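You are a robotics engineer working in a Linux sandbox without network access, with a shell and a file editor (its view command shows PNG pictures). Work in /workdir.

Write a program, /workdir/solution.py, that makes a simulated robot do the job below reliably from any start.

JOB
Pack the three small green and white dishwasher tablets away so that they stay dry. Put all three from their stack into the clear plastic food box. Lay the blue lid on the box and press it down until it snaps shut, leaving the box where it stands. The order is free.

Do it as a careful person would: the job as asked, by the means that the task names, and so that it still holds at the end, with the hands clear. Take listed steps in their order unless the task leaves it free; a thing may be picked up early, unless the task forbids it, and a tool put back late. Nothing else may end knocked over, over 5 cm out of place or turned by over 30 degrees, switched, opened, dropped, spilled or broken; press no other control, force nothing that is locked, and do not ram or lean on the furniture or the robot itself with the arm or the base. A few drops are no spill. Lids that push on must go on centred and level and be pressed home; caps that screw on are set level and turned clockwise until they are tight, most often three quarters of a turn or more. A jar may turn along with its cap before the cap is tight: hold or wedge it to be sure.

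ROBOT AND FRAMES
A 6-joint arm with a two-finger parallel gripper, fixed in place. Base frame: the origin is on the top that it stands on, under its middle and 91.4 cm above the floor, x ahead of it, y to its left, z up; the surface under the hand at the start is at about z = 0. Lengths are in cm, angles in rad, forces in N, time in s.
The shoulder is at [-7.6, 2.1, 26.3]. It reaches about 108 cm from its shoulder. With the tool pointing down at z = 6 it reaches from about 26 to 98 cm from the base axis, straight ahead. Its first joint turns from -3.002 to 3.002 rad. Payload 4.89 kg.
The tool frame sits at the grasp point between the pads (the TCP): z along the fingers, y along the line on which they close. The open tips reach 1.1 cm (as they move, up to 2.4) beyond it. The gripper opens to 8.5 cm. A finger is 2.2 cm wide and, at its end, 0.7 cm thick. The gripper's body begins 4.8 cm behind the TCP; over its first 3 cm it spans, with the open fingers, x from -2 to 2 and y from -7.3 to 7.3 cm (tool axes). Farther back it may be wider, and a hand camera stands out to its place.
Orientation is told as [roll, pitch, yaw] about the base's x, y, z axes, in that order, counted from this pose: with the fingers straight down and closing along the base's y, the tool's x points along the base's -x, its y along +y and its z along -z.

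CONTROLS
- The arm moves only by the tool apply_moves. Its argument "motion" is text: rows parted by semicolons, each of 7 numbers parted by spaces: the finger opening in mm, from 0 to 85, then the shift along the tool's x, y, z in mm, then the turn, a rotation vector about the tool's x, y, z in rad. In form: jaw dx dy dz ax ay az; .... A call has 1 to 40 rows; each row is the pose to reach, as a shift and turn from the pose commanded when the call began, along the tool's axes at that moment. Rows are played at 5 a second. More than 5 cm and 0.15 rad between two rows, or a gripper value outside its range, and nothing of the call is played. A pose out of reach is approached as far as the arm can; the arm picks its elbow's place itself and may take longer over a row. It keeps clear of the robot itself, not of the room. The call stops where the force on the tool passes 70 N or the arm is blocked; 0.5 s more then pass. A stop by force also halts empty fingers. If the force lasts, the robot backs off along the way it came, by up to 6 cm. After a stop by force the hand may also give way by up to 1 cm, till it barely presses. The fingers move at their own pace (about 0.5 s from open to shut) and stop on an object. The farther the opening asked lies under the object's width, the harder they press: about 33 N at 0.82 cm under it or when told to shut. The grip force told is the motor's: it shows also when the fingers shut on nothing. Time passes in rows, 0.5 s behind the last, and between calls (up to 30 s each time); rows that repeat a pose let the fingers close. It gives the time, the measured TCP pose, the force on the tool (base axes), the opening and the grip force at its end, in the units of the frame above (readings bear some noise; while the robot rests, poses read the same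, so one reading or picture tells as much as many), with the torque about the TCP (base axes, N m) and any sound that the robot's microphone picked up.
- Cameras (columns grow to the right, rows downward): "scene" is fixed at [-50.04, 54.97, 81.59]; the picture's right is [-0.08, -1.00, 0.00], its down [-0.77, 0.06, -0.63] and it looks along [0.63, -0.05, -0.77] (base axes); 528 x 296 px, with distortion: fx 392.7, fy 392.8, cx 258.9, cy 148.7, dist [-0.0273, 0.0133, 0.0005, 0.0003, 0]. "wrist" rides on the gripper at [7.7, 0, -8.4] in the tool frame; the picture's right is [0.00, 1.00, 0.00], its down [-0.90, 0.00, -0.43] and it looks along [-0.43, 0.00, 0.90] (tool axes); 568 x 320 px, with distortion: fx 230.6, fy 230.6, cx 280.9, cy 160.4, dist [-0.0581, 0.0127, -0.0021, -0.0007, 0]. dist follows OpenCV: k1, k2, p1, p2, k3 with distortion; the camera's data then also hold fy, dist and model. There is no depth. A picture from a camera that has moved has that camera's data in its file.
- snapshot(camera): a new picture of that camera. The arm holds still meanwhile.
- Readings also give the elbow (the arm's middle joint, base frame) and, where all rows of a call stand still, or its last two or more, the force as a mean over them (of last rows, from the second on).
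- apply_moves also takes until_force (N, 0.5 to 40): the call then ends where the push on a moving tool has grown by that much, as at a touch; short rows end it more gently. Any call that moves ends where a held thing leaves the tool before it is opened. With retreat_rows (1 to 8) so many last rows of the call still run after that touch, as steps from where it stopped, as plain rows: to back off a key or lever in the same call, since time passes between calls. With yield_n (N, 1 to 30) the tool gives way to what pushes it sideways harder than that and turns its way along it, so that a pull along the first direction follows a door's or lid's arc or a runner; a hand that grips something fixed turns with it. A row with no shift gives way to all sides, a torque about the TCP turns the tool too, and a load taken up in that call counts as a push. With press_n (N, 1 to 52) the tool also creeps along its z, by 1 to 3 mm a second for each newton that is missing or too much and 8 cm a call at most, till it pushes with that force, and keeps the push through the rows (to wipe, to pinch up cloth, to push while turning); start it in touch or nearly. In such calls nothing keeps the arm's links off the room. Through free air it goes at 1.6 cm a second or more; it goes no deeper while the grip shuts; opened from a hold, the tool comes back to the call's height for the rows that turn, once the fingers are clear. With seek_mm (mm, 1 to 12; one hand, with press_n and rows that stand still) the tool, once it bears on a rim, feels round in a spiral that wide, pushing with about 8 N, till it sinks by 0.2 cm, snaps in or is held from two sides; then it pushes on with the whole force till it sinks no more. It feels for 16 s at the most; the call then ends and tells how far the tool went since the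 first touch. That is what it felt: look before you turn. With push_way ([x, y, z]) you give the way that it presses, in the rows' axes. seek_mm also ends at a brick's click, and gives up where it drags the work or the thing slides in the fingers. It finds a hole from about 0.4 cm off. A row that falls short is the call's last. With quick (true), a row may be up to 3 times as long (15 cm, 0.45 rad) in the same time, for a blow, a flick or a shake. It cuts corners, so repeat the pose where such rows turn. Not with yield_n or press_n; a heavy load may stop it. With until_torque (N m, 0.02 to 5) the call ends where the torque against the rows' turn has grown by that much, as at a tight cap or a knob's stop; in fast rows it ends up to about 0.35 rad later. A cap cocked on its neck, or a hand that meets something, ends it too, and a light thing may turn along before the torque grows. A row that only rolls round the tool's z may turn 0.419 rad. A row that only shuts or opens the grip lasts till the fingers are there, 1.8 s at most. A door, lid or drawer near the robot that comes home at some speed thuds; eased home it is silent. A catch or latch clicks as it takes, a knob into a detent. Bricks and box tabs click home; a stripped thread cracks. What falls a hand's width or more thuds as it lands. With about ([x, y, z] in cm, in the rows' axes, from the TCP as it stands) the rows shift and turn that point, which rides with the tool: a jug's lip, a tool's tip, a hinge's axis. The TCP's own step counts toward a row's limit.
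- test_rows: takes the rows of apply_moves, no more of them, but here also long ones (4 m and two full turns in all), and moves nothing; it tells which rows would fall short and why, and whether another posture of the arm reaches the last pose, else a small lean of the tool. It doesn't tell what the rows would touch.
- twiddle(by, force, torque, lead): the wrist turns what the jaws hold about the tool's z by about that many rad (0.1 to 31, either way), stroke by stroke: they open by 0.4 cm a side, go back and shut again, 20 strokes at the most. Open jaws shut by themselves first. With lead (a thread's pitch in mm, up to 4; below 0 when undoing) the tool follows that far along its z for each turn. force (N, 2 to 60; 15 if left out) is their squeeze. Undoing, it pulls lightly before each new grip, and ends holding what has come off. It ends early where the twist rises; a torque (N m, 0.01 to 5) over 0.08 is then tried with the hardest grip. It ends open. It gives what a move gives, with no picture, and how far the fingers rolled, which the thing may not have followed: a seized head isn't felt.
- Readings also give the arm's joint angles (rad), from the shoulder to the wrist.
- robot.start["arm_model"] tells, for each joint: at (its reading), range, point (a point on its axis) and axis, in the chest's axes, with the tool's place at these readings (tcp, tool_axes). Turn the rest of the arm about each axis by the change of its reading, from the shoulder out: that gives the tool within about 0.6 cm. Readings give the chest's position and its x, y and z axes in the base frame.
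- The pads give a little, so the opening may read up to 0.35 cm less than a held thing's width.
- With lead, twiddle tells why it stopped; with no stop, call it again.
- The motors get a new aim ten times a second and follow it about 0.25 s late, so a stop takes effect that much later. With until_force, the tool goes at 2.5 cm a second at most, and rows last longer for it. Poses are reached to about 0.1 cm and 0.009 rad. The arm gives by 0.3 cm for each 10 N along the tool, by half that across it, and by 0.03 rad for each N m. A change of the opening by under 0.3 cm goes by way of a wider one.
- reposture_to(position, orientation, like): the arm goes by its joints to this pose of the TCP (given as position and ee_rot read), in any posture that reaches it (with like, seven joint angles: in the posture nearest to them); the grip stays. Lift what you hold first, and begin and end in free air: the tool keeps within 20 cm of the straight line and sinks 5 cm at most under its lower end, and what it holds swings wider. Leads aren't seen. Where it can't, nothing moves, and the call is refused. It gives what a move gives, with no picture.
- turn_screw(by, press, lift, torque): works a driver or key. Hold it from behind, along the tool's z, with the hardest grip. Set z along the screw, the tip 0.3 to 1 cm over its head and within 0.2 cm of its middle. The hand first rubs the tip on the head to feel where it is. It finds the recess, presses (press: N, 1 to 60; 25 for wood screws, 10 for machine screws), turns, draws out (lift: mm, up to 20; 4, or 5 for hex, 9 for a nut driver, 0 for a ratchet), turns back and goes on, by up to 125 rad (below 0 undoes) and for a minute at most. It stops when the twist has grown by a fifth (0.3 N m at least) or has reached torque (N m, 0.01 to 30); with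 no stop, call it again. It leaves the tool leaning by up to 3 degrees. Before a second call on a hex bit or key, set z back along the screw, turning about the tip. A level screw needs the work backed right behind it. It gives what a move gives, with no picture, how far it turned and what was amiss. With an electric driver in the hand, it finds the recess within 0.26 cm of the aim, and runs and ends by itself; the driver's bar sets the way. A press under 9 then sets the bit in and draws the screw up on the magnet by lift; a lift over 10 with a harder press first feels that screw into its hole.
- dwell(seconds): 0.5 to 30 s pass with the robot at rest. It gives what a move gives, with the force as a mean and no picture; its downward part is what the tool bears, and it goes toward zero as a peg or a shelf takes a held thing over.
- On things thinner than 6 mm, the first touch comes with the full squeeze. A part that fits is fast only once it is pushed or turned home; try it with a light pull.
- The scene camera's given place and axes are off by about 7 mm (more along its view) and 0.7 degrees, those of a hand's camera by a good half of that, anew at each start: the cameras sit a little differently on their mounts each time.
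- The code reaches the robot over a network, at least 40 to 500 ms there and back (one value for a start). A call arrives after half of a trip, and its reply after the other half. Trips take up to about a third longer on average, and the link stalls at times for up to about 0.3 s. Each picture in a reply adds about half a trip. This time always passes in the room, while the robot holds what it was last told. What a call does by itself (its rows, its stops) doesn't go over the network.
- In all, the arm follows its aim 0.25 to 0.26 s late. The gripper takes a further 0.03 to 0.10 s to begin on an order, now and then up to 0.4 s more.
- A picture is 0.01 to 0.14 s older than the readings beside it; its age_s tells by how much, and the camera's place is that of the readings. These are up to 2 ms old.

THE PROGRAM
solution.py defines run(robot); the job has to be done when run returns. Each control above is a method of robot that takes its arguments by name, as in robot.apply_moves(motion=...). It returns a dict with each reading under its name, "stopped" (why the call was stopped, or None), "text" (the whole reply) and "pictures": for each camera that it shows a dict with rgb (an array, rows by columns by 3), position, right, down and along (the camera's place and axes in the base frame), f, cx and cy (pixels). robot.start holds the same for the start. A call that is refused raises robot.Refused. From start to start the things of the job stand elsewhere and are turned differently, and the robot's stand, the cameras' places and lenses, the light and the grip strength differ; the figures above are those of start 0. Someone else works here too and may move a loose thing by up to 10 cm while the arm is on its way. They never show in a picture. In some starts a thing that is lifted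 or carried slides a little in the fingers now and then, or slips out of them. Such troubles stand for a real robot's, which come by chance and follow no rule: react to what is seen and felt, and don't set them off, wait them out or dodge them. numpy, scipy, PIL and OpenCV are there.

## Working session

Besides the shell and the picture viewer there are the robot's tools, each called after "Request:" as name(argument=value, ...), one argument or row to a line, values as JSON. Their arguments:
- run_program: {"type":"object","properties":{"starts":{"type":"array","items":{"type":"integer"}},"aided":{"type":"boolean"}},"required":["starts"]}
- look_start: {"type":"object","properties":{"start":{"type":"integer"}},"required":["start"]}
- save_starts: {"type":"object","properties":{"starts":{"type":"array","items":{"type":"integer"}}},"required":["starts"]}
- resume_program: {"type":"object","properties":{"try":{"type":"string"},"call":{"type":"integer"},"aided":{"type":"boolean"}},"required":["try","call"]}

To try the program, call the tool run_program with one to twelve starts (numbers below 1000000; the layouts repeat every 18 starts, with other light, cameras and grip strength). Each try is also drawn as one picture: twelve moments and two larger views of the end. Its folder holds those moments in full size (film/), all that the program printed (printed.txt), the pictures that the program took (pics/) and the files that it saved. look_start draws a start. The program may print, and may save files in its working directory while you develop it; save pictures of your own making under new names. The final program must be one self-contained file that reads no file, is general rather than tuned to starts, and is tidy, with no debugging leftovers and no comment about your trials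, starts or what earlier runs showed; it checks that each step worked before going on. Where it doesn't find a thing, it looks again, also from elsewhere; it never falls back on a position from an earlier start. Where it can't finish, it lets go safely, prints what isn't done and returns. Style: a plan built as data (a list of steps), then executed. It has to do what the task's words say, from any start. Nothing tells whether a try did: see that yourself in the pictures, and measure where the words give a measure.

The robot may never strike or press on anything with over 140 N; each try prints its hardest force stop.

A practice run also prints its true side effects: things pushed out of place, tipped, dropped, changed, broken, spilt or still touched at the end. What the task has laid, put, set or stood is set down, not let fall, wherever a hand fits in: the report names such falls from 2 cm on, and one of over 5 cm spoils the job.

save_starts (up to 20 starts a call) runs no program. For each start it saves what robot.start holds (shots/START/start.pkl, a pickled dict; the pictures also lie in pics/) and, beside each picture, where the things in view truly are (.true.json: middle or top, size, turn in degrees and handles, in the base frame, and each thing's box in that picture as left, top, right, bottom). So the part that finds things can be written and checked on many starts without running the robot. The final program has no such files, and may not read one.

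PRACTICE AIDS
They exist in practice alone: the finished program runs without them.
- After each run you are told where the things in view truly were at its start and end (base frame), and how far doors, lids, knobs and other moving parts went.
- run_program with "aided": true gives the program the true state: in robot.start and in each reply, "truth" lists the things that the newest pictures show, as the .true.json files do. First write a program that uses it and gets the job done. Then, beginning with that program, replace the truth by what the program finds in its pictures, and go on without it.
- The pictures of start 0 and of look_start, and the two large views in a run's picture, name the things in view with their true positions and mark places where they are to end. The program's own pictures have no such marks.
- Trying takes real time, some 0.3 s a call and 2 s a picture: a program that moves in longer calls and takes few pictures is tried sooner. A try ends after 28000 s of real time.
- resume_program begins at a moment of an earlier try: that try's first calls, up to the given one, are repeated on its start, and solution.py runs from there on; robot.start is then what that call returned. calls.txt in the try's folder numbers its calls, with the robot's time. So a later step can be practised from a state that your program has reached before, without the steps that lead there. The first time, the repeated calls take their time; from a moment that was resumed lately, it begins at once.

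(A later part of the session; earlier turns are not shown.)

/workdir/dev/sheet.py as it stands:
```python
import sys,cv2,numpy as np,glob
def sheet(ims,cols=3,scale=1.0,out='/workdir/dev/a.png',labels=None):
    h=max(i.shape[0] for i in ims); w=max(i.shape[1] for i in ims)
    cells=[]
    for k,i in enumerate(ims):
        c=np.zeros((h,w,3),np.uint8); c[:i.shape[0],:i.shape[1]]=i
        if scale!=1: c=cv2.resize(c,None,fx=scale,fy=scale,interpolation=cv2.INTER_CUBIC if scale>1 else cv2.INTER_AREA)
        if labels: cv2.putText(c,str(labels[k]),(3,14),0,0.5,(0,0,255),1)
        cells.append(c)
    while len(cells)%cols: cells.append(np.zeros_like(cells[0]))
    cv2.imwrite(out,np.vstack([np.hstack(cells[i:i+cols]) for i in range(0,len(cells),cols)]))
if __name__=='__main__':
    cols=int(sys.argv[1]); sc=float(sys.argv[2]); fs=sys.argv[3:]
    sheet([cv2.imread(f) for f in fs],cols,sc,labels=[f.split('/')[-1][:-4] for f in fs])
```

```bash
cd /workdir; cat runs/006_start0/printed.txt | head -16
```

```text
 [ -2.    -6.27 -16.9 ] err [-0.    0.03 -0.03] [-1.  3.  2.] [1.438, 0.386, 0.0, 1.892, 2.276, 1.569, -0.564] 
same [0. 0. 0.] err [ 0.01  0.06 -0.03] [-1.  3. -0.] [1.438, 0.386, 0.0, 1.892, 2.276, 1.569, -0.562] 
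same [0. 0. 0.] err [ 0.01  0.06 -0.02] [-1.  3. -0.] [1.438, 0.386, 0.0, 1.892, 2.276, 1.569, -0.562] 
same [0. 0. 0.] err [ 0.01  0.06 -0.02] [-1.  3. -0.] [1.438, 0.386, 0.0, 1.892, 2.276, 1.569, -0.562] 
 [0. 0. 2.] err [-0.06  0.1  -0.01] [-1.  3. -0.] [1.44, 0.356, 0.0, 1.871, 2.225, 1.569, -0.56] 
 [ 0.  0. -2.] err [-0.05  0.01 -0.03] [-1.  3. -0.] [1.44, 0.386, 0.0, 1.892, 2.276, 1.569, -0.56] 
 [0. 0. 2.] err [ 0.05 -0.01 -0.1 ] [-1.  3. -0.] [1.438, 0.354, 0.0, 1.876, 2.229, 1.567, -0.562] 
 [ 0.  0. -2.] err [ 0.07  0.05 -0.1 ] [-1.  3. -0.] [1.438, 0.387, 0.0, 1.892, 2.278, 1.569, -0.562] 
 [2. 0. 0.] err [ 0.03 -0.05 -0.12] [-2.  5. -0.] [1.401, 0.382, 0.0, 1.901, 2.281, 1.567, -0.599] 
 [-2.  0.  0.] err [-0.07  0.   -0.08] [-2.  0. -0.] [1.442, 0.386, 0.0, 1.894, 2.278, 1.571, -0.559] 
 [-2.  0.  0.] err [-0.1  -0.02 -0.08] [-2.  0. -0.] [1.477, 0.391, 0.0, 1.887, 2.276, 1.571, -0.524] 
 [2. 0. 0.] err [ 0.01 -0.03 -0.09] [-2.  5. -0.] [1.438, 0.386, 0.0, 1.894, 2.278, 1.567, -0.562] 
 [0. 2. 0.] err [-0.05  0.04 -0.07] [-3.  2. -0.] [1.445, 0.426, 0.0, 1.831, 2.253, 1.569, -0.557] 
 [ 0. -2.  0.] err [ 0.07 -0.03 -0.11] [1. 4. 0.] [1.436, 0.386, 0.0, 1.897, 2.281, 1.567, -0.562] 
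 [ 0. -2.  0.] err [0.01 0.02 0.1 ] [1. 4. 0.] [1.433, 0.346, 0.0, 1.951, 2.295, 1.567, -0.567] 
 [0. 2. 0.] err [-0.06  0.    0.09] [-3.  2. -0.] [1.44, 0.384, 0.0, 1.892, 2.272, 1.569, -0.56] 
```

```bash
cd /workdir; cat > dev/base.py <<'E'
import numpy as np, cv2, pickle, time
from scipy.spatial.transform import Rotation as Rot
R0 = np.diag([-1.0, 1.0, -1.0])
def rz(a): return Rot.from_rotvec([0,0,a]).as_matrix()
def ry(a): return Rot.from_rotvec([0,a,0]).as_matrix()
def rx(a): return Rot.from_rotvec([a,0,0]).as_matrix()
def down(yaw, pitch=0.0, roll=0.0):
    return rz(yaw) @ R0 @ ry(pitch) @ rx(roll)
KN=('t','position','ee_rot','wrist_force','moment','gripper_width','gripper_force','joint angles','elbow','chest position','chest axes',"joints allow a turn about the tool's z of",'mean force')
def tr(r,names=('lid','food box')):
    return ' | '.join('%s %s %s %s %s'%(t['name'][:4],t['centre'],t['yaw'],t['tilt'],t['foot_top_z']) for t in r.get('truth') or [] if t['name'] in names and 'centre' in t)
class Arm:
    def __init__(s, robot):
        s.robot = robot; s.jaw = float(np.clip(robot.start['gripper_width']*10,0,85)); s.take(robot.start); s.log=[]
        s.cp,s.cR=s.p.copy(),s.R.copy()
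    def take(s, r):
        s.r = r
        extra=[l[:120] for l in r['text'].split('\n') if not l.split(':')[0] in KN and 'changed by as much' not in l]
        if extra: print('   >>',extra,[k for k in r if k not in KN+('text','truth','pictures','stopped')])
        if 'position' in r:
            s.p = np.array(r['position'], float); s.R = Rot.from_euler('xyz', r['ee_rot']).as_matrix() @ R0
        return r
    def go(s, p=None, R=None, jaw=None, step=4.0, turn=0.13, hold=0, **kw):
        p=s.cp if p is None else np.array(p,float); R=s.cR if R is None else R; jaw=s.jaw if jaw is None else jaw
        p0,Ra=s.cp,s.cR
        w=Rot.from_matrix(Ra.T@R).as_rotvec()
        n=max(1,int(np.ceil(max(np.linalg.norm(p-p0)/step,np.linalg.norm(w)/turn))))
        rows=[(p0+(p-p0)*i/n,Ra@Rot.from_rotvec(w*i/n).as_matrix()) for i in range(1,n+1)]; rows+= [rows[-1]]*hold
        while rows:
            part,rows=rows[:40],rows[40:]
            txt='; '.join('%.2f '%jaw+' '.join('%.3f'%v for v in s.cR.T@(pi-s.cp)*10)+' '+' '.join('%.5f'%v for v in Rot.from_matrix(s.cR.T@Ri).as_rotvec()) for pi,Ri in part)
            r=s.take(s.robot.apply_moves(motion=txt,**kw)); s.jaw=jaw
            s.cp,s.cR=part[-1]
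            if r['stopped']:
                if "row's line" in r['stopped'] and np.linalg.norm(p-p0)>1e-6:
                    f=(s.p-p0)@(p-p0)/((p-p0)@(p-p0)); s.cp=p0+(p-p0)*f; s.cR=Ra@Rot.from_rotvec(w*f).as_matrix()
                else: s.cp,s.cR=s.p.copy(),s.R.copy()
                break
        return r
    def settle(s,p,R,tol=0.04,n=6):
        p=np.array(p,float)
        for i in range(n):
            e=p-s.p; w=Rot.from_matrix(R@s.R.T).as_rotvec()
            if np.abs(e).max()<tol and np.abs(w).max()<0.004: break
            s.go(s.cp+0.7*e,Rot.from_rotvec(0.7*w).as_matrix()@s.cR)
        return i
    def snap(s, cam='wrist', tag=''):
        r=s.robot.snapshot(camera=cam)
        s.log.append(dict(tag=tag,cam=cam,pic=r['pictures'][cam],p=s.p.copy(),R=s.R.copy(),truth=r.get('truth'),jaw=s.r.get('gripper_width')))
        return r['pictures'][cam]
    def save(s): pickle.dump(s.log,open('log.pkl','wb'))
    def show(s,tag=''):
        r=s.r; print(tag,r['position'],r['ee_rot'],r.get('mean force',r['wrist_force']),r['moment'],r['gripper_width'],'STOP' if r['stopped'] else '')
    def look(s,tag,cam='wrist'):
        s.snap(cam,tag); print(tag,tr(s.log[-1]))
E
cat > dev/e6.py <<'E'
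def run(robot):
    a=Arm(robot); show=a.show; look=a.look
    yaw=np.pi/2
    off=4.3
    g=np.array([4-off,83,4.77])
    a.go(g+[0,0,4],down(yaw),jaw=24,hold=2)
    a.go(g+[0,0,0.3],step=1,hold=2);print(a.settle(g,down(yaw))); show('down')
    a.go(jaw=0,hold=3); show('shut')
    a.go(g+[0,0,9],step=1,hold=2); show('up')
    by=np.radians(119)
    c=np.array([1.1,57,0.0]); R=down(by)
    p=c+R[:,1]*off
    a.go(p+[0,0,14],R,hold=2); a.go(p+[0,0,11.5],R,hold=2); print(a.settle(p+[0,0,11.2],R)); show('over'); look('over')
    a.go(a.cp-[0,0,2.4],step=0.1,until_force=1); show('laid'); look('laid')
    a.go(jaw=18,hold=3); show('open'); look('open')
    a.go(a.cp+[0,0,6],step=1); look('released')
    a.go([-8,57,14],down(0.5,-1.0),jaw=85); a.go([-6,57,12]); look('side'); a.go([-8,57,16])
    a.go(c+[0,0,14],R,jaw=0,hold=2); look('above')
    r=a.go(c+[0,0,7],step=0.2,until_force=1); show('touch')
    for i in range(14):
        r=a.go(a.cp-[0,0,0.15],hold=3); show('press')
        if r['wrist_force'][2]>45: break
    a.go(c+[0,0,16]); look('end')
    a.go([-8,57,14],down(0.5,-1.0),jaw=85); a.go([-6,57,12]); look('side')
    a.save()
E
cat dev/base.py dev/e6.py > solution.py
```

```text
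(no output)
```

Request:
run_program(
  starts=[0],
  aided=true,
)

```text
start 0: the program ran to its end; ended at 68 s after 49 calls; force stops 0; side effects: none; picture: runs/007_start0/film.png
truly, at the start (base frame, cm): dishwasher tablet middle [4.0, 40.0, 4.0], turned -90.0 degrees; food box top [1.1, 57.0, 0.4], turned -61.0 degrees; dishwasher tablet middle [4.0, 40.0, 2.4], turned -90.0 degrees; dishwasher tablet middle [4.0, 40.0, 0.8], turned -90.0 degrees; food box middle [1.1, 57.0, 3.0], turned -61.0 degrees; lid middle [4.0, 83.0, 1.8], turned -90.0 degrees; cereal bowl middle [25.0, 81.0, 3.4], turned -90.0 degrees; dinner plate middle [29.5, 58.5, 1.3], turned -90.0 degrees
truly, at the end (base frame, cm): dishwasher tablet middle [4.0, 40.0, 4.0], turned -90.0 degrees; food box top [1.0, 57.1, 0.4], turned -61.0 degrees; dishwasher tablet middle [4.0, 40.0, 2.4], turned -90.0 degrees; dishwasher tablet middle [4.0, 40.0, 0.8], turned -90.0 degrees; food box middle [1.0, 57.1, 3.0], turned -61.0 degrees; lid middle [1.1, 57.1, 6.1], turned -61.0 degrees; dishwasher program dial middle [-7.2, 64.8, -13.7], turned to 0.0 degrees (shut 0.0, open 240.0); dishwasher power button middle [-6.3, 70.8, -14.3], slid to -0.0 (shut 0.0, open 0.2); dinner plate middle [29.5, 58.5, 1.3], turned -90.0 degrees; cereal bowl middle [25.0, 81.0, 3.4], turned -90.0 degrees; dish brush middle [19.5, 27.0, 2.0], turned -87.0 degrees; teacup middle [31.5, 38.5, 3.1], turned 160.0 degrees
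truly, parts that move: dishwasher power button slides from 0 (shut) to 2 (open) mm: -0 at the start, -0 to -0 on the way, -0 at the end; dishwasher program dial turns from 0 (shut) to 240 (open) degrees: 0 at the start, 0 to 0 on the way, 0 at the end; kitchen scale tare button slides from 0 (shut) to 2 (open) mm: -0 at the start, -0 to -0 on the way, -0 at the end; end drawer slides from 0 (shut) to 420 (open) mm: 0 at the start, 0 to 0 on the way, 0 at the end
] [0.0, 0.02, 0.01] 1.21 
up [-0.32, 82.95, 13.74] [0.002, 0.0, 1.571] [-0.28, -0.11, 0.11] [0.02, 0.02, -0.02] 1.21 
5
over [-2.64, 54.88, 11.21] [0.0, 0.002, 2.077] [0.7, -0.6, -1.3] [0.01, 0.01, 0.01] 1.21 
over food [1.1, 57.0, 3.0] -61.0 0 [0.0, 6.1] | lid [1.1, 56.9, 8.3] -61.0 0 [7.4, 9.2]
laid [-2.76, 54.89, 9.79] [-0.002, 0.0, 2.077] [0.1, 0.2, -0.1] [0.0, -0.01, -0.02] 1.21 STOP
laid food [1.1, 57.0, 3.0] -61.0 0 [0.0, 6.1] | lid [1.0, 57.0, 6.9] -61.0 0 [6.0, 7.8]
open [-2.76, 54.9, 9.79] [-0.002, 0.0, 2.077] [0.2, -0.17, 0.15] [-0.01, 0.0, 0.0] 1.8 
open food [1.1, 57.0, 3.0] -61.0 0 [0.0, 6.1] | lid [1.1, 57.0, 6.1] -61.0 0 [5.2, 6.9]
released food [1.1, 57.0, 3.0] -61.0 0 [0.0, 6.1] | lid [1.1, 57.0, 6.1] -61.0 0 [5.2, 6.9]
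side food [1.1, 57.0, 3.0] -61.0 0 [0.0, 6.1] | lid [1.1, 57.0, 6.1] -61.0 0 [5.2, 6.9]
above food [1.1, 57.0, 3.0] -61.0 0 [0.0, 6.1] | lid [1.1, 57.0, 6.1] -61.0 0 [5.2, 6.9]
   >> ['heard: snap'] ['heard', 'stopped in row 28']
touch [1.11, 57.01, 8.91] [0.001, -0.005, 2.079] [-0.2, 0.0, 1.0] [0.01, -0.02, -0.01] 0.02 STOP
press [1.11, 57.01, 8.9] [0.001, -0.005, 2.079] [0.37, -0.37, 2.7] [0.02, -0.02, -0.03] 0.02 
press [1.11, 57.02, 8.89] [0.001, -0.005, 2.079] [-0.28, -1.75, 7.23] [-0.07, -0.02, -0.04] 0.02 
press [1.11, 57.01, 8.88] [0.0, -0.007, 2.079] [-0.43, 0.17, 9.49] [-0.03, 0.0, -0.02] 0.02 
press [1.11, 57.02, 8.87] [0.0, -0.007, 2.079] [-0.58, -1.43, 14.1] [-0.05, -0.04, 0.0] 0.02 
press [1.12, 57.04, 8.86] [-0.001, -0.007, 2.079] [-0.35, -3.01, 18.92] [-0.12, 0.0, 0.03] 0.02 
press [1.11, 57.08, 8.83] [-0.002, -0.002, 2.079] [2.0, -3.91, 24.04] [-0.11, 0.01, 0.04] 0.02 
press [1.12, 57.1, 8.83] [0.0, -0.002, 2.079] [-0.73, -4.34, 26.67] [-0.1, -0.01, -0.01] 0.02 
press [1.1, 57.13, 8.82] [-0.002, -0.002, 2.079] [1.74, -5.34, 29.09] [-0.15, -0.07, 0.0] 0.02 
press [1.09, 57.17, 8.83] [0.0, -0.002, 2.079] [-0.98, -6.25, 33.89] [-0.2, -0.01, -0.02] 0.02 
press [1.1, 57.19, 8.83] [-0.002, -0.004, 2.079] [-1.07, -4.72, 35.69] [-0.14, 0.0, -0.01] 0.02 
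press [1.08, 57.21, 8.83] [-0.005, -0.003, 2.079] [1.04, -5.62, 38.13] [-0.18, -0.06, -0.01] 0.02 
press [1.08, 57.25, 8.81] [-0.005, -0.003, 2.079] [1.46, -6.72, 42.82] [-0.17, -0.03, 0.01] 0.02 
press [1.07, 57.29, 8.81] [-0.005, -0.003, 2.079] [1.02, -8.4, 48.04] [-0.26, -0.1, -0.03] 0.02 
end food [1.0, 57.1, 3.0] -61.0 0 [0.0, 6.1] | lid [1.1, 57.1, 6.1] -61.0 0 [5.2, 6.9]
side food [1.0, 57.1, 3.0] -61.0 0 [0.0, 6.1] | lid [1.1, 57.1, 6.1] -61.0 0 [5.2, 6.9]
```

```bash
cd /workdir; cat runs/007_start0/printed.txt | head -14
```

```text
5
down [-0.32, 83.01, 4.82] [0.002, -0.002, 1.571] [-0.1, -0.3, -0.3] [0.01, 0.02, 0.01] 2.39 
shut [-0.24, 83.0, 4.78] [0.002, 0.0, 1.571] [0.1, 0.06, -0.05] [0.0, 0.02, 0.01] 1.21 
up [-0.32, 82.95, 13.74] [0.002, 0.0, 1.571] [-0.28, -0.11, 0.11] [0.02, 0.02, -0.02] 1.21 
5
over [-2.64, 54.88, 11.21] [0.0, 0.002, 2.077] [0.7, -0.6, -1.3] [0.01, 0.01, 0.01] 1.21 
over food [1.1, 57.0, 3.0] -61.0 0 [0.0, 6.1] | lid [1.1, 56.9, 8.3] -61.0 0 [7.4, 9.2]
laid [-2.76, 54.89, 9.79] [-0.002, 0.0, 2.077] [0.1, 0.2, -0.1] [0.0, -0.01, -0.02] 1.21 STOP
laid food [1.1, 57.0, 3.0] -61.0 0 [0.0, 6.1] | lid [1.0, 57.0, 6.9] -61.0 0 [6.0, 7.8]
open [-2.76, 54.9, 9.79] [-0.002, 0.0, 2.077] [0.2, -0.17, 0.15] [-0.01, 0.0, 0.0] 1.8 
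open food [1.1, 57.0, 3.0] -61.0 0 [0.0, 6.1] | lid [1.1, 57.0, 6.1] -61.0 0 [5.2, 6.9]
released food [1.1, 57.0, 3.0] -61.0 0 [0.0, 6.1] | lid [1.1, 57.0, 6.1] -61.0 0 [5.2, 6.9]
side food [1.1, 57.0, 3.0] -61.0 0 [0.0, 6.1] | lid [1.1, 57.0, 6.1] -61.0 0 [5.2, 6.9]
above food [1.1, 57.0, 3.0] -61.0 0 [0.0, 6.1] | lid [1.1, 57.0, 6.1] -61.0 0 [5.2, 6.9]
```

```bash
cd /workdir; cat > dev/e7.py <<'E'
def run(robot):
    a=Arm(robot); show=a.show; look=a.look
    yaw=np.pi/2
    off=4.3
    g=np.array([4-off,83,4.77])
    a.go(g+[0,0,4],down(yaw),jaw=24,hold=2)
    a.go(g+[0,0,0.3],step=1,hold=2);print(a.settle(g,down(yaw))); show('down')
    a.go(jaw=0,hold=3); show('shut')
    a.go(a.cp+[0,0,9],step=1,hold=2); show('up')
    by=np.radians(119)
    c=np.array([1.1,57,0.0]); R=down(by)
    p=c+R[:,1]*off
    a.go(p+[0,0,14],R,hold=2); a.go(p+[0,0,11.5],R,hold=2)
    for du,dv in [(0,0),(0,-.05),(0,-.1),(0,-.15),(0,-.2),(0,-.3),(0,.05),(0,.1),(0,.15),(0,.2),(0,0),(.1,0),(.15,0),(.2,0),(.25,0),(.3,0),(-.1,0),(-.15,0),(-.2,0),(-.25,0),(-.3,0)]:
        q=p+R[:,0]*du+R[:,1]*dv
        a.go(q+[0,0,11.6],R); a.settle(q+[0,0,11.1],R,n=4)
        e0=R.T@(a.p-p)
        a.go(a.cp-[0,0,2.4],step=0.06,until_force=0.7)
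        e=R.T@(a.p-p)
        print((du,dv),'before',np.round(e0[:2],2),'at stop',np.round(e[:2],2),'z',a.p[2],np.round(Rot.from_matrix(R.T@a.R).as_rotvec()*1000),a.r['gripper_width'],end=' ')
        look('t')
        if a.r['gripper_width']<0.5: break
        a.go(a.cp*[1,1,0]+[0,0,11.6],step=0.5)
    a.save()
E
cat dev/base.py dev/e7.py > solution.py
```

```text
(no output)
```

Request:
run_program(
  starts=[0],
  aided=true,
)

```text
start 0: the program ran to its end; ended at 201 s after 171 calls; force stops 0; side effects: food box/cap is still touched; picture: runs/008_start0/film.png
truly, at the start (base frame, cm): dishwasher tablet middle [4.0, 40.0, 4.0], turned -90.0 degrees; food box top [1.1, 57.0, 0.4], turned -61.0 degrees; dishwasher tablet middle [4.0, 40.0, 2.4], turned -90.0 degrees; dishwasher tablet middle [4.0, 40.0, 0.8], turned -90.0 degrees; food box middle [1.1, 57.0, 3.0], turned -61.0 degrees; lid middle [4.0, 83.0, 1.8], turned -90.0 degrees; cereal bowl middle [25.0, 81.0, 3.4], turned -90.0 degrees; dinner plate middle [29.5, 58.5, 1.3], turned -90.0 degrees
truly, at the end (base frame, cm): dishwasher tablet middle [4.0, 40.0, 4.0], turned -90.0 degrees; dishwasher tablet middle [4.0, 40.0, 2.4], turned -90.0 degrees; dishwasher tablet middle [4.0, 40.0, 0.8], turned -90.0 degrees; food box middle [1.1, 57.0, 3.0], turned -61.0 degrees; lid middle [0.9, 57.4, 8.7], turned -61.0 degrees; dishwasher program dial middle [-7.2, 64.8, -13.7], turned to 0.0 degrees (shut 0.0, open 240.0); dishwasher power button middle [-6.3, 70.8, -14.3], slid to -0.0 (shut 0.0, open 0.2); dinner plate middle [29.5, 58.5, 1.3], turned -90.0 degrees; cereal bowl middle [25.0, 81.0, 3.4], turned -90.0 degrees; dish brush middle [19.5, 27.0, 2.0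], turned -87.0 degrees
truly, parts that move: dishwasher power button slides from 0 (shut) to 2 (open) mm: -0 at the start, -0 to -0 on the way, -0 at the end; dishwasher program dial turns from 0 (shut) to 240 (open) degrees: 0 at the start, 0 to 0 on the way, 0 at the end; kitchen scale tare button slides from 0 (shut) to 2 (open) mm: -0 at the start, -0 to -0 on the way, -0 at the end; end drawer slides from 0 (shut) to 420 (open) mm: 0 at the start, 0 to 0 on the way, 0 at the end
0, 6.1] | lid [1.3, 57.1, 6.9] -61.0 0 [6.1, 7.7]
(0, 0.05) before [-0.06  0.05] at stop [-0.11  0.14] z 10.77 [-0.  2.  2.] 1.21 t food [1.1, 57.0, 3.0] -61.0 0 [0.0, 6.1] | lid [0.9, 57.0, 7.9] -61.0 0 [7.0, 8.7]
(0, 0.1) before [0.05 0.08] at stop [0.01 0.07] z 9.8 [ 0.  2. -0.] 1.21 t food [1.1, 57.0, 3.0] -61.0 0 [0.0, 6.1] | lid [1.0, 57.0, 6.9] -61.0 0 [6.1, 7.7]
(0, 0.15) before [-0.09  0.12] at stop [-0.01  0.12] z 9.83 [ 5. -5.  2.] 1.21 t food [1.1, 57.0, 3.0] -61.0 0 [0.0, 6.1] | lid [1.0, 57.0, 6.9] -61.0 0 [6.0, 7.9]
(0, 0.2) before [-0.01  0.14] at stop [0.02 0.18] z 9.82 [-2.  1.  2.] 1.21 t food [1.1, 57.0, 3.0] -61.0 0 [0.0, 6.1] | lid [0.9, 56.9, 6.9] -61.0 0 [6.1, 7.7]
(0, 0) before [-0.    0.06] at stop [-0.05  0.  ] z 9.83 [ 5. -0. -5.] 1.21 t food [1.1, 57.0, 3.0] -61.0 0 [0.0, 6.1] | lid [1.0, 57.1, 6.9] -61.0 0 [6.1, 7.8]
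(0.1, 0) before [ 0.16 -0.05] at stop [ 0.09 -0.02] z 10.77 [-2. -4. -0.] 1.21 t food [1.1, 57.0, 3.0] -61.0 0 [0.0, 6.1] | lid [1.1, 56.9, 7.8] -61.0 0 [6.9, 8.7]
(0.15, 0) before [0.14 0.01] at stop [0.13 0.03] z 9.81 [-2. -3. -7.] 1.21 t food [1.1, 57.0, 3.0] -61.0 0 [0.0, 6.1] | lid [1.1, 56.9, 6.9] -61.0 0 [6.0, 7.8]
(0.2, 0) before [ 0.16 -0.06] at stop [ 0.25 -0.09] z 10.77 [ 2. -2. -2.] 1.21 t food [1.1, 57.0, 3.0] -61.0 0 [0.0, 6.1] | lid [1.3, 56.8, 7.9] -61.0 0 [7.0, 8.8]
(0.25, 0) before [0.29 0.  ] at stop [ 0.26 -0.02] z 10.79 [ 2. -2. -2.] 1.21 t food [1.1, 57.0, 3.0] -61.0 0 [0.0, 6.1] | lid [1.2, 56.8, 7.9] -61.0 0 [7.0, 8.8]
(0.3, 0) before [ 0.27 -0.01] at stop [ 0.23 -0.01] z 10.81 [ 2. -2. -2.] 1.21 t food [1.1, 57.0, 3.0] -61.0 0 [0.0, 6.1] | lid [1.2, 56.8, 7.9] -61.0 0 [7.0, 8.8]
(-0.1, 0) before [-0.05 -0.06] at stop [-0.09 -0.02] z 10.83 [ 2. -0. -2.] 1.21 t food [1.1, 57.0, 3.0] -61.0 0 [0.0, 6.1] | lid [1.1, 57.1, 7.9] -61.0 0 [7.1, 8.8]
(-0.15, 0) before [-0.16 -0.01] at stop [-0.19  0.03] z 10.81 [ 2. -0. -2.] 1.21 t food [1.1, 57.0, 3.0] -61.0 0 [0.0, 6.1] | lid [1.0, 57.2, 7.9] -61.0 0 [7.1, 8.8]
(-0.2, 0) before [-0.21 -0.  ] at stop [-0.2  -0.01] z 10.83 [ 2. -0. -2.] 1.21 t food [1.1, 57.0, 3.0] -61.0 0 [0.0, 6.1] | lid [1.0, 57.2, 7.9] -61.0 0 [7.1, 8.8]
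(-0.25, 0) before [-0.25 -0.04] at stop [-0.25 -0.08] z 10.81 [ 2. -0. -2.] 1.21 t food [1.1, 57.0, 3.0] -61.0 0 [0.0, 6.1] | lid [1.0, 57.3, 7.9] -61.0 0 [7.1, 8.7]
(-0.3, 0) before [-0.34 -0.03] at stop [-0.31  0.01] z 10.8 [ 2. -0. -2.] 1.21 t food [1.1, 57.0, 3.0] -61.0 0 [0.0, 6.1] | lid [0.9, 57.3, 7.9] -61.0 0 [7.1, 8.7]
```

```bash
cd /workdir; cat runs/008_start0/printed.txt | head -14
```

```text
5
down [-0.32, 83.01, 4.82] [0.002, -0.002, 1.571] [-0.1, -0.3, -0.3] [0.01, 0.02, 0.01] 2.39 
shut [-0.24, 83.0, 4.78] [0.002, 0.0, 1.571] [0.1, 0.06, -0.05] [0.0, 0.02, 0.01] 1.21 
up [-0.28, 82.97, 13.81] [0.002, 0.0, 1.571] [-0.28, -0.12, 0.1] [0.02, 0.02, -0.02] 1.21 
(0, 0) before [ 0.04 -0.04] at stop [ 0.   -0.03] z 8.97 [-2.  0. -5.] 1.21 t food [1.1, 57.0, 3.0] -61.0 0 [0.0, 6.1] | lid [1.1, 57.0, 6.1] -61.0 0 [5.2, 6.9]
(0, -0.05) before [ 0.04 -0.1 ] at stop [ 0.01 -0.13] z 9.83 [ 5.  3. -5.] 1.21 t food [1.1, 57.1, 3.0] -61.0 0 [0.0, 6.1] | lid [1.2, 57.1, 6.9] -61.0 0 [6.1, 7.8]
(0, -0.1) before [-0.03 -0.11] at stop [-0.07 -0.12] z 9.81 [0. 0. 2.] 1.21 t food [1.1, 57.1, 3.0] -61.0 0 [0.0, 6.1] | lid [1.1, 57.1, 6.9] -61.0 0 [6.1, 7.8]
(0, -0.15) before [ 0.01 -0.15] at stop [ 0.02 -0.16] z 9.82 [0. 0. 2.] 1.21 t food [1.1, 57.1, 3.0] -61.0 0 [0.0, 6.1] | lid [1.2, 57.1, 6.9] -61.0 0 [6.1, 7.8]
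(0, -0.2) before [-0.04 -0.18] at stop [-0.01 -0.26] z 9.82 [0. 0. 2.] 1.21 t food [1.1, 57.1, 3.0] -61.0 0 [0.0, 6.1] | lid [1.3, 57.1, 6.9] -61.0 0 [6.1, 7.7]
(0, -0.3) before [-0.04 -0.29] at stop [ 0.03 -0.29] z 9.83 [2. 0. 2.] 1.21 t food [1.1, 57.0, 3.0] -61.0 0 [0.0, 6.1] | lid [1.3, 57.1, 6.9] -61.0 0 [6.1, 7.7]
(0, 0.05) before [-0.06  0.05] at stop [-0.11  0.14] z 10.77 [-0.  2.  2.] 1.21 t food [1.1, 57.0, 3.0] -61.0 0 [0.0, 6.1] | lid [0.9, 57.0, 7.9] -61.0 0 [7.0, 8.7]
(0, 0.1) before [0.05 0.08] at stop [0.01 0.07] z 9.8 [ 0.  2. -0.] 1.21 t food [1.1, 57.0, 3.0] -61.0 0 [0.0, 6.1] | lid [1.0, 57.0, 6.9] -61.0 0 [6.1, 7.7]
(0, 0.15) before [-0.09  0.12] at stop [-0.01  0.12] z 9.83 [ 5. -5.  2.] 1.21 t food [1.1, 57.0, 3.0] -61.0 0 [0.0, 6.1] | lid [1.0, 57.0, 6.9] -61.0 0 [6.0, 7.9]
(0, 0.2) before [-0.01  0.14] at stop [0.02 0.18] z 9.82 [-2.  1.  2.] 1.21 t food [1.1, 57.0, 3.0] -61.0 0 [0.0, 6.1] | lid [0.9, 56.9, 6.9] -61.0 0 [6.1, 7.7]
```

```bash
cd /workdir; ls dev runs; tail -n +14 runs/008_start0/printed.txt | cut -c1-110 | head -3
```

```text
dev:
a.png
base.py
e1.py
e2.py
e3.py
e4.py
e5.py
e6.py
e7.py
m_scene0.png
m_scene1.png
m_wrist0.png
m_wrist1.png
mont.py
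sheet.py

runs:
002_start0
003_start0
004_start0
005_start0
006_start0
007_start0
008_start0
(0, 0.2) before [-0.01  0.14] at stop [0.02 0.18] z 9.82 [-2.  1.  2.] 1.21 t food [1.1, 57.0, 3.0] -61.0 0 [0
(0, 0) before [-0.    0.06] at stop [-0.05  0.  ] z 9.83 [ 5. -0. -5.] 1.21 t food [1.1, 57.0, 3.0] -61.0 0 [0
(0.1, 0) before [ 0.16 -0.05] at stop [ 0.09 -0.02] z 10.77 [-2. -4. -0.] 1.21 t food [1.1, 57.0, 3.0] -61.0 0
```

```bash
cd /workdir; cat > dev/e8.py <<'E'
def run(robot):
    a=Arm(robot)
    def get(name,r):
        c=[t for t in r['truth'] if t['name']==name and 'centre' in t]
        return max(c,key=lambda t:t['centre'][2]) if c else None
    tab=get('dishwasher tablet',robot.start); box=get('food box',robot.start)
    ty=np.radians(tab['yaw']); T=np.array(tab['centre'][:2]+[0]); L=T-43*np.array([np.cos(ty),np.sin(ty),0]); B=np.array(box['centre'][:2]+[0])
    def near(yaw,p,per=np.pi):
        az=np.arctan2(p[1],p[0]); return yaw+per*np.round((az-yaw)/per)
    def view(c,yaw,z,ahead,side=0,tag=''):
        R=down(yaw); p=c+R[:,0]*(ahead-7.7)+R[:,1]*side; p[2]=z
        y0=Rot.from_matrix(a.cR@R0.T).as_euler('xyz')[2]; az=np.arctan2(p[1],p[0]); y0=y0+2*np.pi*np.round((az-y0)/(2*np.pi))
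        if abs(yaw-y0)>2: a.go((a.cp+p)/2,down((yaw+y0)/2))
        a.go(p,R,hold=1); a.snap('wrist',tag)
    a.go(a.cp*[1,1,0]+[0,0,36])
    M=(T+L)/2; az=np.arctan2(M[1],M[0])
    view(M,az-np.pi/2+0.01,36,9,tag='survey')
    y=near(ty+np.pi/2-0.01,L)
    y2=y+np.pi*np.sign(np.arctan2(L[1],L[0])-y)
    view(L,y,22,8,7,tag='lid'); view(L,y,11,5,-2,tag='lid')
    view(L,(y+y2)/2,16,7,0,tag='lid')
    view(L,y2,11,5,-2,tag='lid'); view(L,y2,22,8,7,tag='lid')
    by=near(np.radians(box['yaw'])+np.pi/2,B)
    view(B,by,24,6,tag='box'); view(B,by,14.5,3.5,tag='box'); view(B,by+np.pi*np.sign(np.arctan2(B[1],B[0])-by),14.5,3.5,tag='box')
    view(T,near(ty,T),20,7,tag='tab'); view(T,near(ty,T),10,5,tag='tab')
    a.save()
E
cat dev/base.py dev/e8.py > solution.py
```

```text
(no output)
```

Request:
run_program(
  starts=[1,2,3,7],
  aided=true,
)

```text
start 1: the program ran to its end; ended at 45 s after 25 calls; force stops 0; side effects: none; picture: runs/009_start1/film.png
truly, at the start (base frame, cm): dishwasher tablet middle [4.0, 45.0, 4.0], turned -90.0 degrees; food box top [-1.4, 57.7, 0.4], turned -70.0 degrees; dishwasher tablet middle [4.0, 45.0, 2.4], turned -90.0 degrees; dishwasher tablet middle [4.0, 45.0, 0.8], turned -90.0 degrees; food box middle [-1.4, 57.7, 3.0], turned -70.0 degrees; teacup middle [31.5, 43.5, 3.1], turned 160.0 degrees; kettle lid middle [55.1, 68.4, 21.5], turned to -0.0 degrees (shut 0.0, open 82.0); dinner plate middle [29.5, 63.5, 1.3], turned -90.0 degrees; kettle switch middle [45.4, 63.2, 3.8], turned to 0.0 degrees (shut 0.0, open 14.0); mug middle [32.5, 30.0, 4.8], turned 110.0 degrees; dish brush middle [19.5, 32.0, 2.0], turned -87.0 degrees; kettle middle [55.0, 65.6, 11.4], turned -90.0 degrees; tumbler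 middle [41.0, 80.0, 4.6], turned -90.0 degrees
truly, at the end (base frame, cm): dishwasher tablet middle [4.0, 45.0, 4.0], turned -90.0 degrees; food box top [-1.4, 57.7, 0.4], turned -70.0 degrees; dishwasher tablet middle [4.0, 45.0, 2.4], turned -90.0 degrees; dishwasher tablet middle [4.0, 45.0, 0.8], turned -90.0 degrees; food box middle [-1.4, 57.7, 3.0], turned -70.0 degrees; dish brush middle [19.5, 32.0, 2.0], turned -87.0 degrees; dishwasher start button middle [-6.3, 41.8, -14.3], slid to -0.0 (shut 0.0, open 0.2); teacup middle [31.5, 43.5, 3.1], turned 160.0 degrees; dinner plate middle [29.5, 63.5, 1.3], turned -90.0 degrees; sink plug middle [20.0, 10.0, 1.4], turned -90.0 degrees; dishwasher program dial middle [-7.2, 69.8, -13.7], turned to 0.0 degrees (shut 0.0, open 240.0); sponge middle [31.5, 15.0, 1.6]; top drawer middle [11.2, 11.1, -15.5], slid to 0.0 (shut 0.0, open 42.0)
truly, parts that move: kettle lid turns from 0 (shut) to 82 (open) degrees: -0 at the start, -0 to -0 on the way, -0 at the end; kettle switch turns from 0 (shut) to 14 (open) degrees: 0 at the start, 0 to 0 on the way, 0 at the end; kitchen scale tare button slides from 0 (shut) to 2 (open) mm: -0 at the start, -0 to -0 on the way, -0 at the end; dishwasher program dial turns from 0 (shut) to 240 (open) degrees: 0 at the start, 0 to 0 on the way, 0 at the end; dishwasher start button slides from 0 (shut) to 2 (open) mm: -0 at the start, -0 to -0 on the way, -0 at the end; top drawer slides from 0 (shut) to 420 (open) mm: 0 at the start, 0 to 0 on the way, 0 at the end
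   >> ['out of reach, approached as far as the arm can: row 7 (row 7: joint 3 at its end (1 is at the shoulder); short by 1.9 cm'] ['out of reach, approached as far as the arm can']

start 2: the program ran to its end; ended at 40 s after 26 calls; force stops 0; side effects: none; picture: runs/009_start2/film.png
truly, at the start (base frame, cm): dishwasher tablet middle [31.1, 32.5, 4.0], turned -135.0 degrees; food box top [44.0, 54.3, 0.4], turned 151.0 degrees; dishwasher tablet middle [31.1, 32.5, 2.4], turned -135.0 degrees; dishwasher tablet middle [31.1, 32.5, 0.8], turned -135.0 degrees; food box middle [44.0, 54.3, 3.0], turned 151.0 degrees
truly, at the end (base frame, cm): dishwasher tablet middle [31.1, 32.5, 4.0], turned -135.0 degrees; food box top [44.0, 54.3, 0.4], turned 151.0 degrees; dishwasher tablet middle [31.1, 32.5, 2.4], turned -135.0 degrees; dishwasher tablet middle [31.1, 32.5, 0.8], turned -135.0 degrees; food box middle [44.0, 54.3, 3.0], turned 151.0 degrees; dish brush middle [32.9, 12.4, 2.0], turned -132.0 degrees; teacup middle [49.5, 12.0, 3.1], turned 115.0 degrees; dinner plate middle [62.2, 27.6, 1.3], turned -135.0 degrees; mug middle [40.7, 1.8, 4.8], turned 65.0 degrees; lid middle [61.5, 62.9, 1.8], turned -135.0 degrees; sink plug middle [17.7, -3.5, 1.4], turned -135.0 degrees; sponge middle [29.3, -8.1, 1.6]
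truly, parts that move: dial turns from 0 (shut) to 355 (open) degrees: 0 at the start, 0 to 0 on the way, 0 at the end; kitchen scale tare button slides from 0 (shut) to 2 (open) mm: -0 at the start, -0 to -0 on the way, -0 at the end; kettle switch turns from 0 (shut) to 14 (open) degrees: 0 at the start, 0 to 0 on the way, 0 at the end
   >> ['out of reach, approached as far as the arm can: row 4 (row 4: joint 3 at its end (1 is at the shoulder); short by 0.5 cm'] ['out of reach, approached as far as the arm can']

start 3: the program ran to its end; ended at 43 s after 25 calls; force stops 0; side effects: none; picture: runs/009_start3/film.png
truly, at the start (base frame, cm): dishwasher tablet middle [4.0, 40.0, 4.0], turned -90.0 degrees; food box top [2.0, 62.0, 0.4], turned -11.0 degrees; dishwasher tablet middle [4.0, 40.0, 2.4], turned -90.0 degrees; dishwasher tablet middle [4.0, 40.0, 0.8], turned -90.0 degrees; food box middle [2.0, 62.0, 3.0], turned -11.0 degrees; teacup middle [31.5, 38.5, 3.1], turned 160.0 degrees; mug middle [32.5, 25.0, 4.8], turned 110.0 degrees; dish brush middle [19.5, 27.0, 2.0], turned -87.0 degrees; kettle lid middle [55.1, 63.5, 21.5], turned to -0.0 degrees (shut 0.0, open 82.0); kettle switch middle [45.3, 58.3, 3.8], turned to 0.0 degrees (shut 0.0, open 14.0); dinner plate middle [29.5, 58.5, 1.3], turned -90.0 degrees; sponge middle [31.5, 10.0, 1.6]; sheet of paper middle [55.0, 28.8, 0.0], its own corners [[42.8, 16.1, 0.1], [64.3, 13.8, 0.1], [67.2, 41.5, 0.0], [45.7, 43.8, 0.0]], 100% lying open
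truly, at the end (base frame, cm): dishwasher tablet middle [4.0, 40.0, 4.0], turned -90.0 degrees; food box top [2.0, 62.0, 0.4], turned -11.0 degrees; dishwasher tablet middle [4.0, 40.0, 2.4], turned -90.0 degrees; dishwasher tablet middle [4.0, 40.0, 0.8], turned -90.0 degrees; food box middle [2.0, 62.0, 3.0], turned -11.0 degrees; dish brush middle [19.5, 27.0, 2.0], turned -87.0 degrees; teacup middle [31.5, 38.5, 3.1], turned 160.0 degrees; dinner plate middle [29.5, 58.5, 1.3], turned -90.0 degrees; dishwasher program dial middle [-7.2, 64.7, -13.7], turned to 0.0 degrees (shut 0.0, open 240.0); mug middle [32.5, 25.0, 4.8], turned 110.0 degrees; dishwasher power button middle [-6.3, 70.7, -14.3], slid to -0.0 (shut 0.0, open 0.2); lid middle [4.0, 83.0, 1.8], turned -90.0 degrees; sponge middle [31.5, 10.0, 1.6]; cereal bowl middle [25.0, 81.0, 3.4], turned -90.0 degrees
truly, parts that move: kettle lid turns from 0 (shut) to 82 (open) degrees: -0 at the start, -0 to -0 on the way, -0 at the end; kettle switch turns from 0 (shut) to 14 (open) degrees: 0 at the start, 0 to 0 on the way, 0 at the end; kitchen scale tare button slides from 0 (shut) to 2 (open) mm: -0 at the start, -0 to -0 on the way, -0 at the end; dishwasher power button slides from 0 (shut) to 2 (open) mm: -0 at the start, -0 to -0 on the way, -0 at the end; dial turns from 0 (shut) to 355 (open) degrees: 0 at the start, 0 to 0 on the way, 0 at the end; end drawer slides from 0 (shut) to 420 (open) mm: 0 at the start, 0 to 0 on the way, 0 at the end; dishwasher program dial turns from 0 (shut) to 240 (open) degrees: 0 at the start, 0 to 0 on the way, 0 at the end

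start 7: the program ran to its end; ended at 38 s after 25 calls; force stops 0; side effects: none; picture: runs/009_start7/film.png
truly, at the start (base frame, cm): dishwasher tablet middle [4.0, 40.0, 4.0], turned -90.0 degrees; food box top [-1.5, 52.4, 0.4], turned -157.0 degrees; dishwasher tablet middle [4.0, 40.0, 2.4], turned -90.0 degrees; dishwasher tablet middle [4.0, 40.0, 0.8], turned -90.0 degrees; food box middle [-1.5, 52.4, 3.0], turned -157.0 degrees
truly, at the end (base frame, cm): dishwasher tablet middle [4.0, 40.0, 4.0], turned -90.0 degrees; food box top [-1.5, 52.4, 0.4], turned -157.0 degrees; dishwasher tablet middle [4.0, 40.0, 2.4], turned -90.0 degrees; dishwasher tablet middle [4.0, 40.0, 0.8], turned -90.0 degrees; food box middle [-1.5, 52.4, 3.0], turned -157.0 degrees; dish brush middle [19.5, 27.0, 2.0], turned -87.0 degrees; dishwasher start button middle [-6.3, 36.8, -14.3], slid to -0.0 (shut 0.0, open 0.2); teacup middle [31.5, 38.5, 3.1], turned 160.0 degrees; dinner plate middle [29.5, 58.5, 1.3], turned -90.0 degrees; dishwasher program dial middle [-7.2, 64.8, -13.7], turned to 0.0 degrees (shut 0.0, open 240.0); mug middle [32.5, 25.0, 4.8], turned 110.0 degrees; dishwasher power button middle [-6.3, 70.8, -14.3], slid to -0.0 (shut 0.0, open 0.2); lid middle [4.0, 83.0, 1.8], turned -90.0 degrees; sponge middle [31.5, 10.0, 1.6]; cereal bowl middle [25.0, 81.0, 3.4], turned -90.0 degrees; top drawer middle [11.2, 6.1, -15.5], slid to 0.0 (shut 0.0, open 42.0)
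truly, parts that move: kitchen scale tare button slides from 0 (shut) to 2 (open) mm: -0 at the start, -0 to -0 on the way, -0 at the end; dishwasher power button slides from 0 (shut) to 2 (open) mm: -0 at the start, -0 to -0 on the way, -0 at the end; dial turns from 0 (shut) to 355 (open) degrees: 0 at the start, 0 to 0 on the way, 0 at the end; end drawer slides from 0 (shut) to 420 (open) mm: 0 at the start, 0 to 0 on the way, 0 at the end; dishwasher program dial turns from 0 (shut) to 240 (open) degrees: 0 at the start, 0 to 0 on the way, 0 at the end; dishwasher start button slides from 0 (shut) to 2 (open) mm: -0 at the start, -0 to -0 on the way, -0 at the end; kettle switch turns from 0 (shut) to 14 (open) degrees: 0 at the start, 0 to 0 on the way, 0 at the end; top drawer slides from 0 (shut) to 420 (open) mm: 0 at the start, 0 to 0 on the way, 0 at the end
```

```bash
cd /workdir; python3 - <<'E'
import sys; sys.path.insert(0,'dev')
import pickle,cv2,numpy as np
from sheet import sheet
ims=[]
for s in [1,2,3,7]:
    L=pickle.load(open(f'runs/009_start{s}/log.pkl','rb'))
    for i in (0,7,8): ims.append(L[i]['pic']['rgb'][:,:,::-1])
sheet(ims,3,1)
E
```

```text
(no output)
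```

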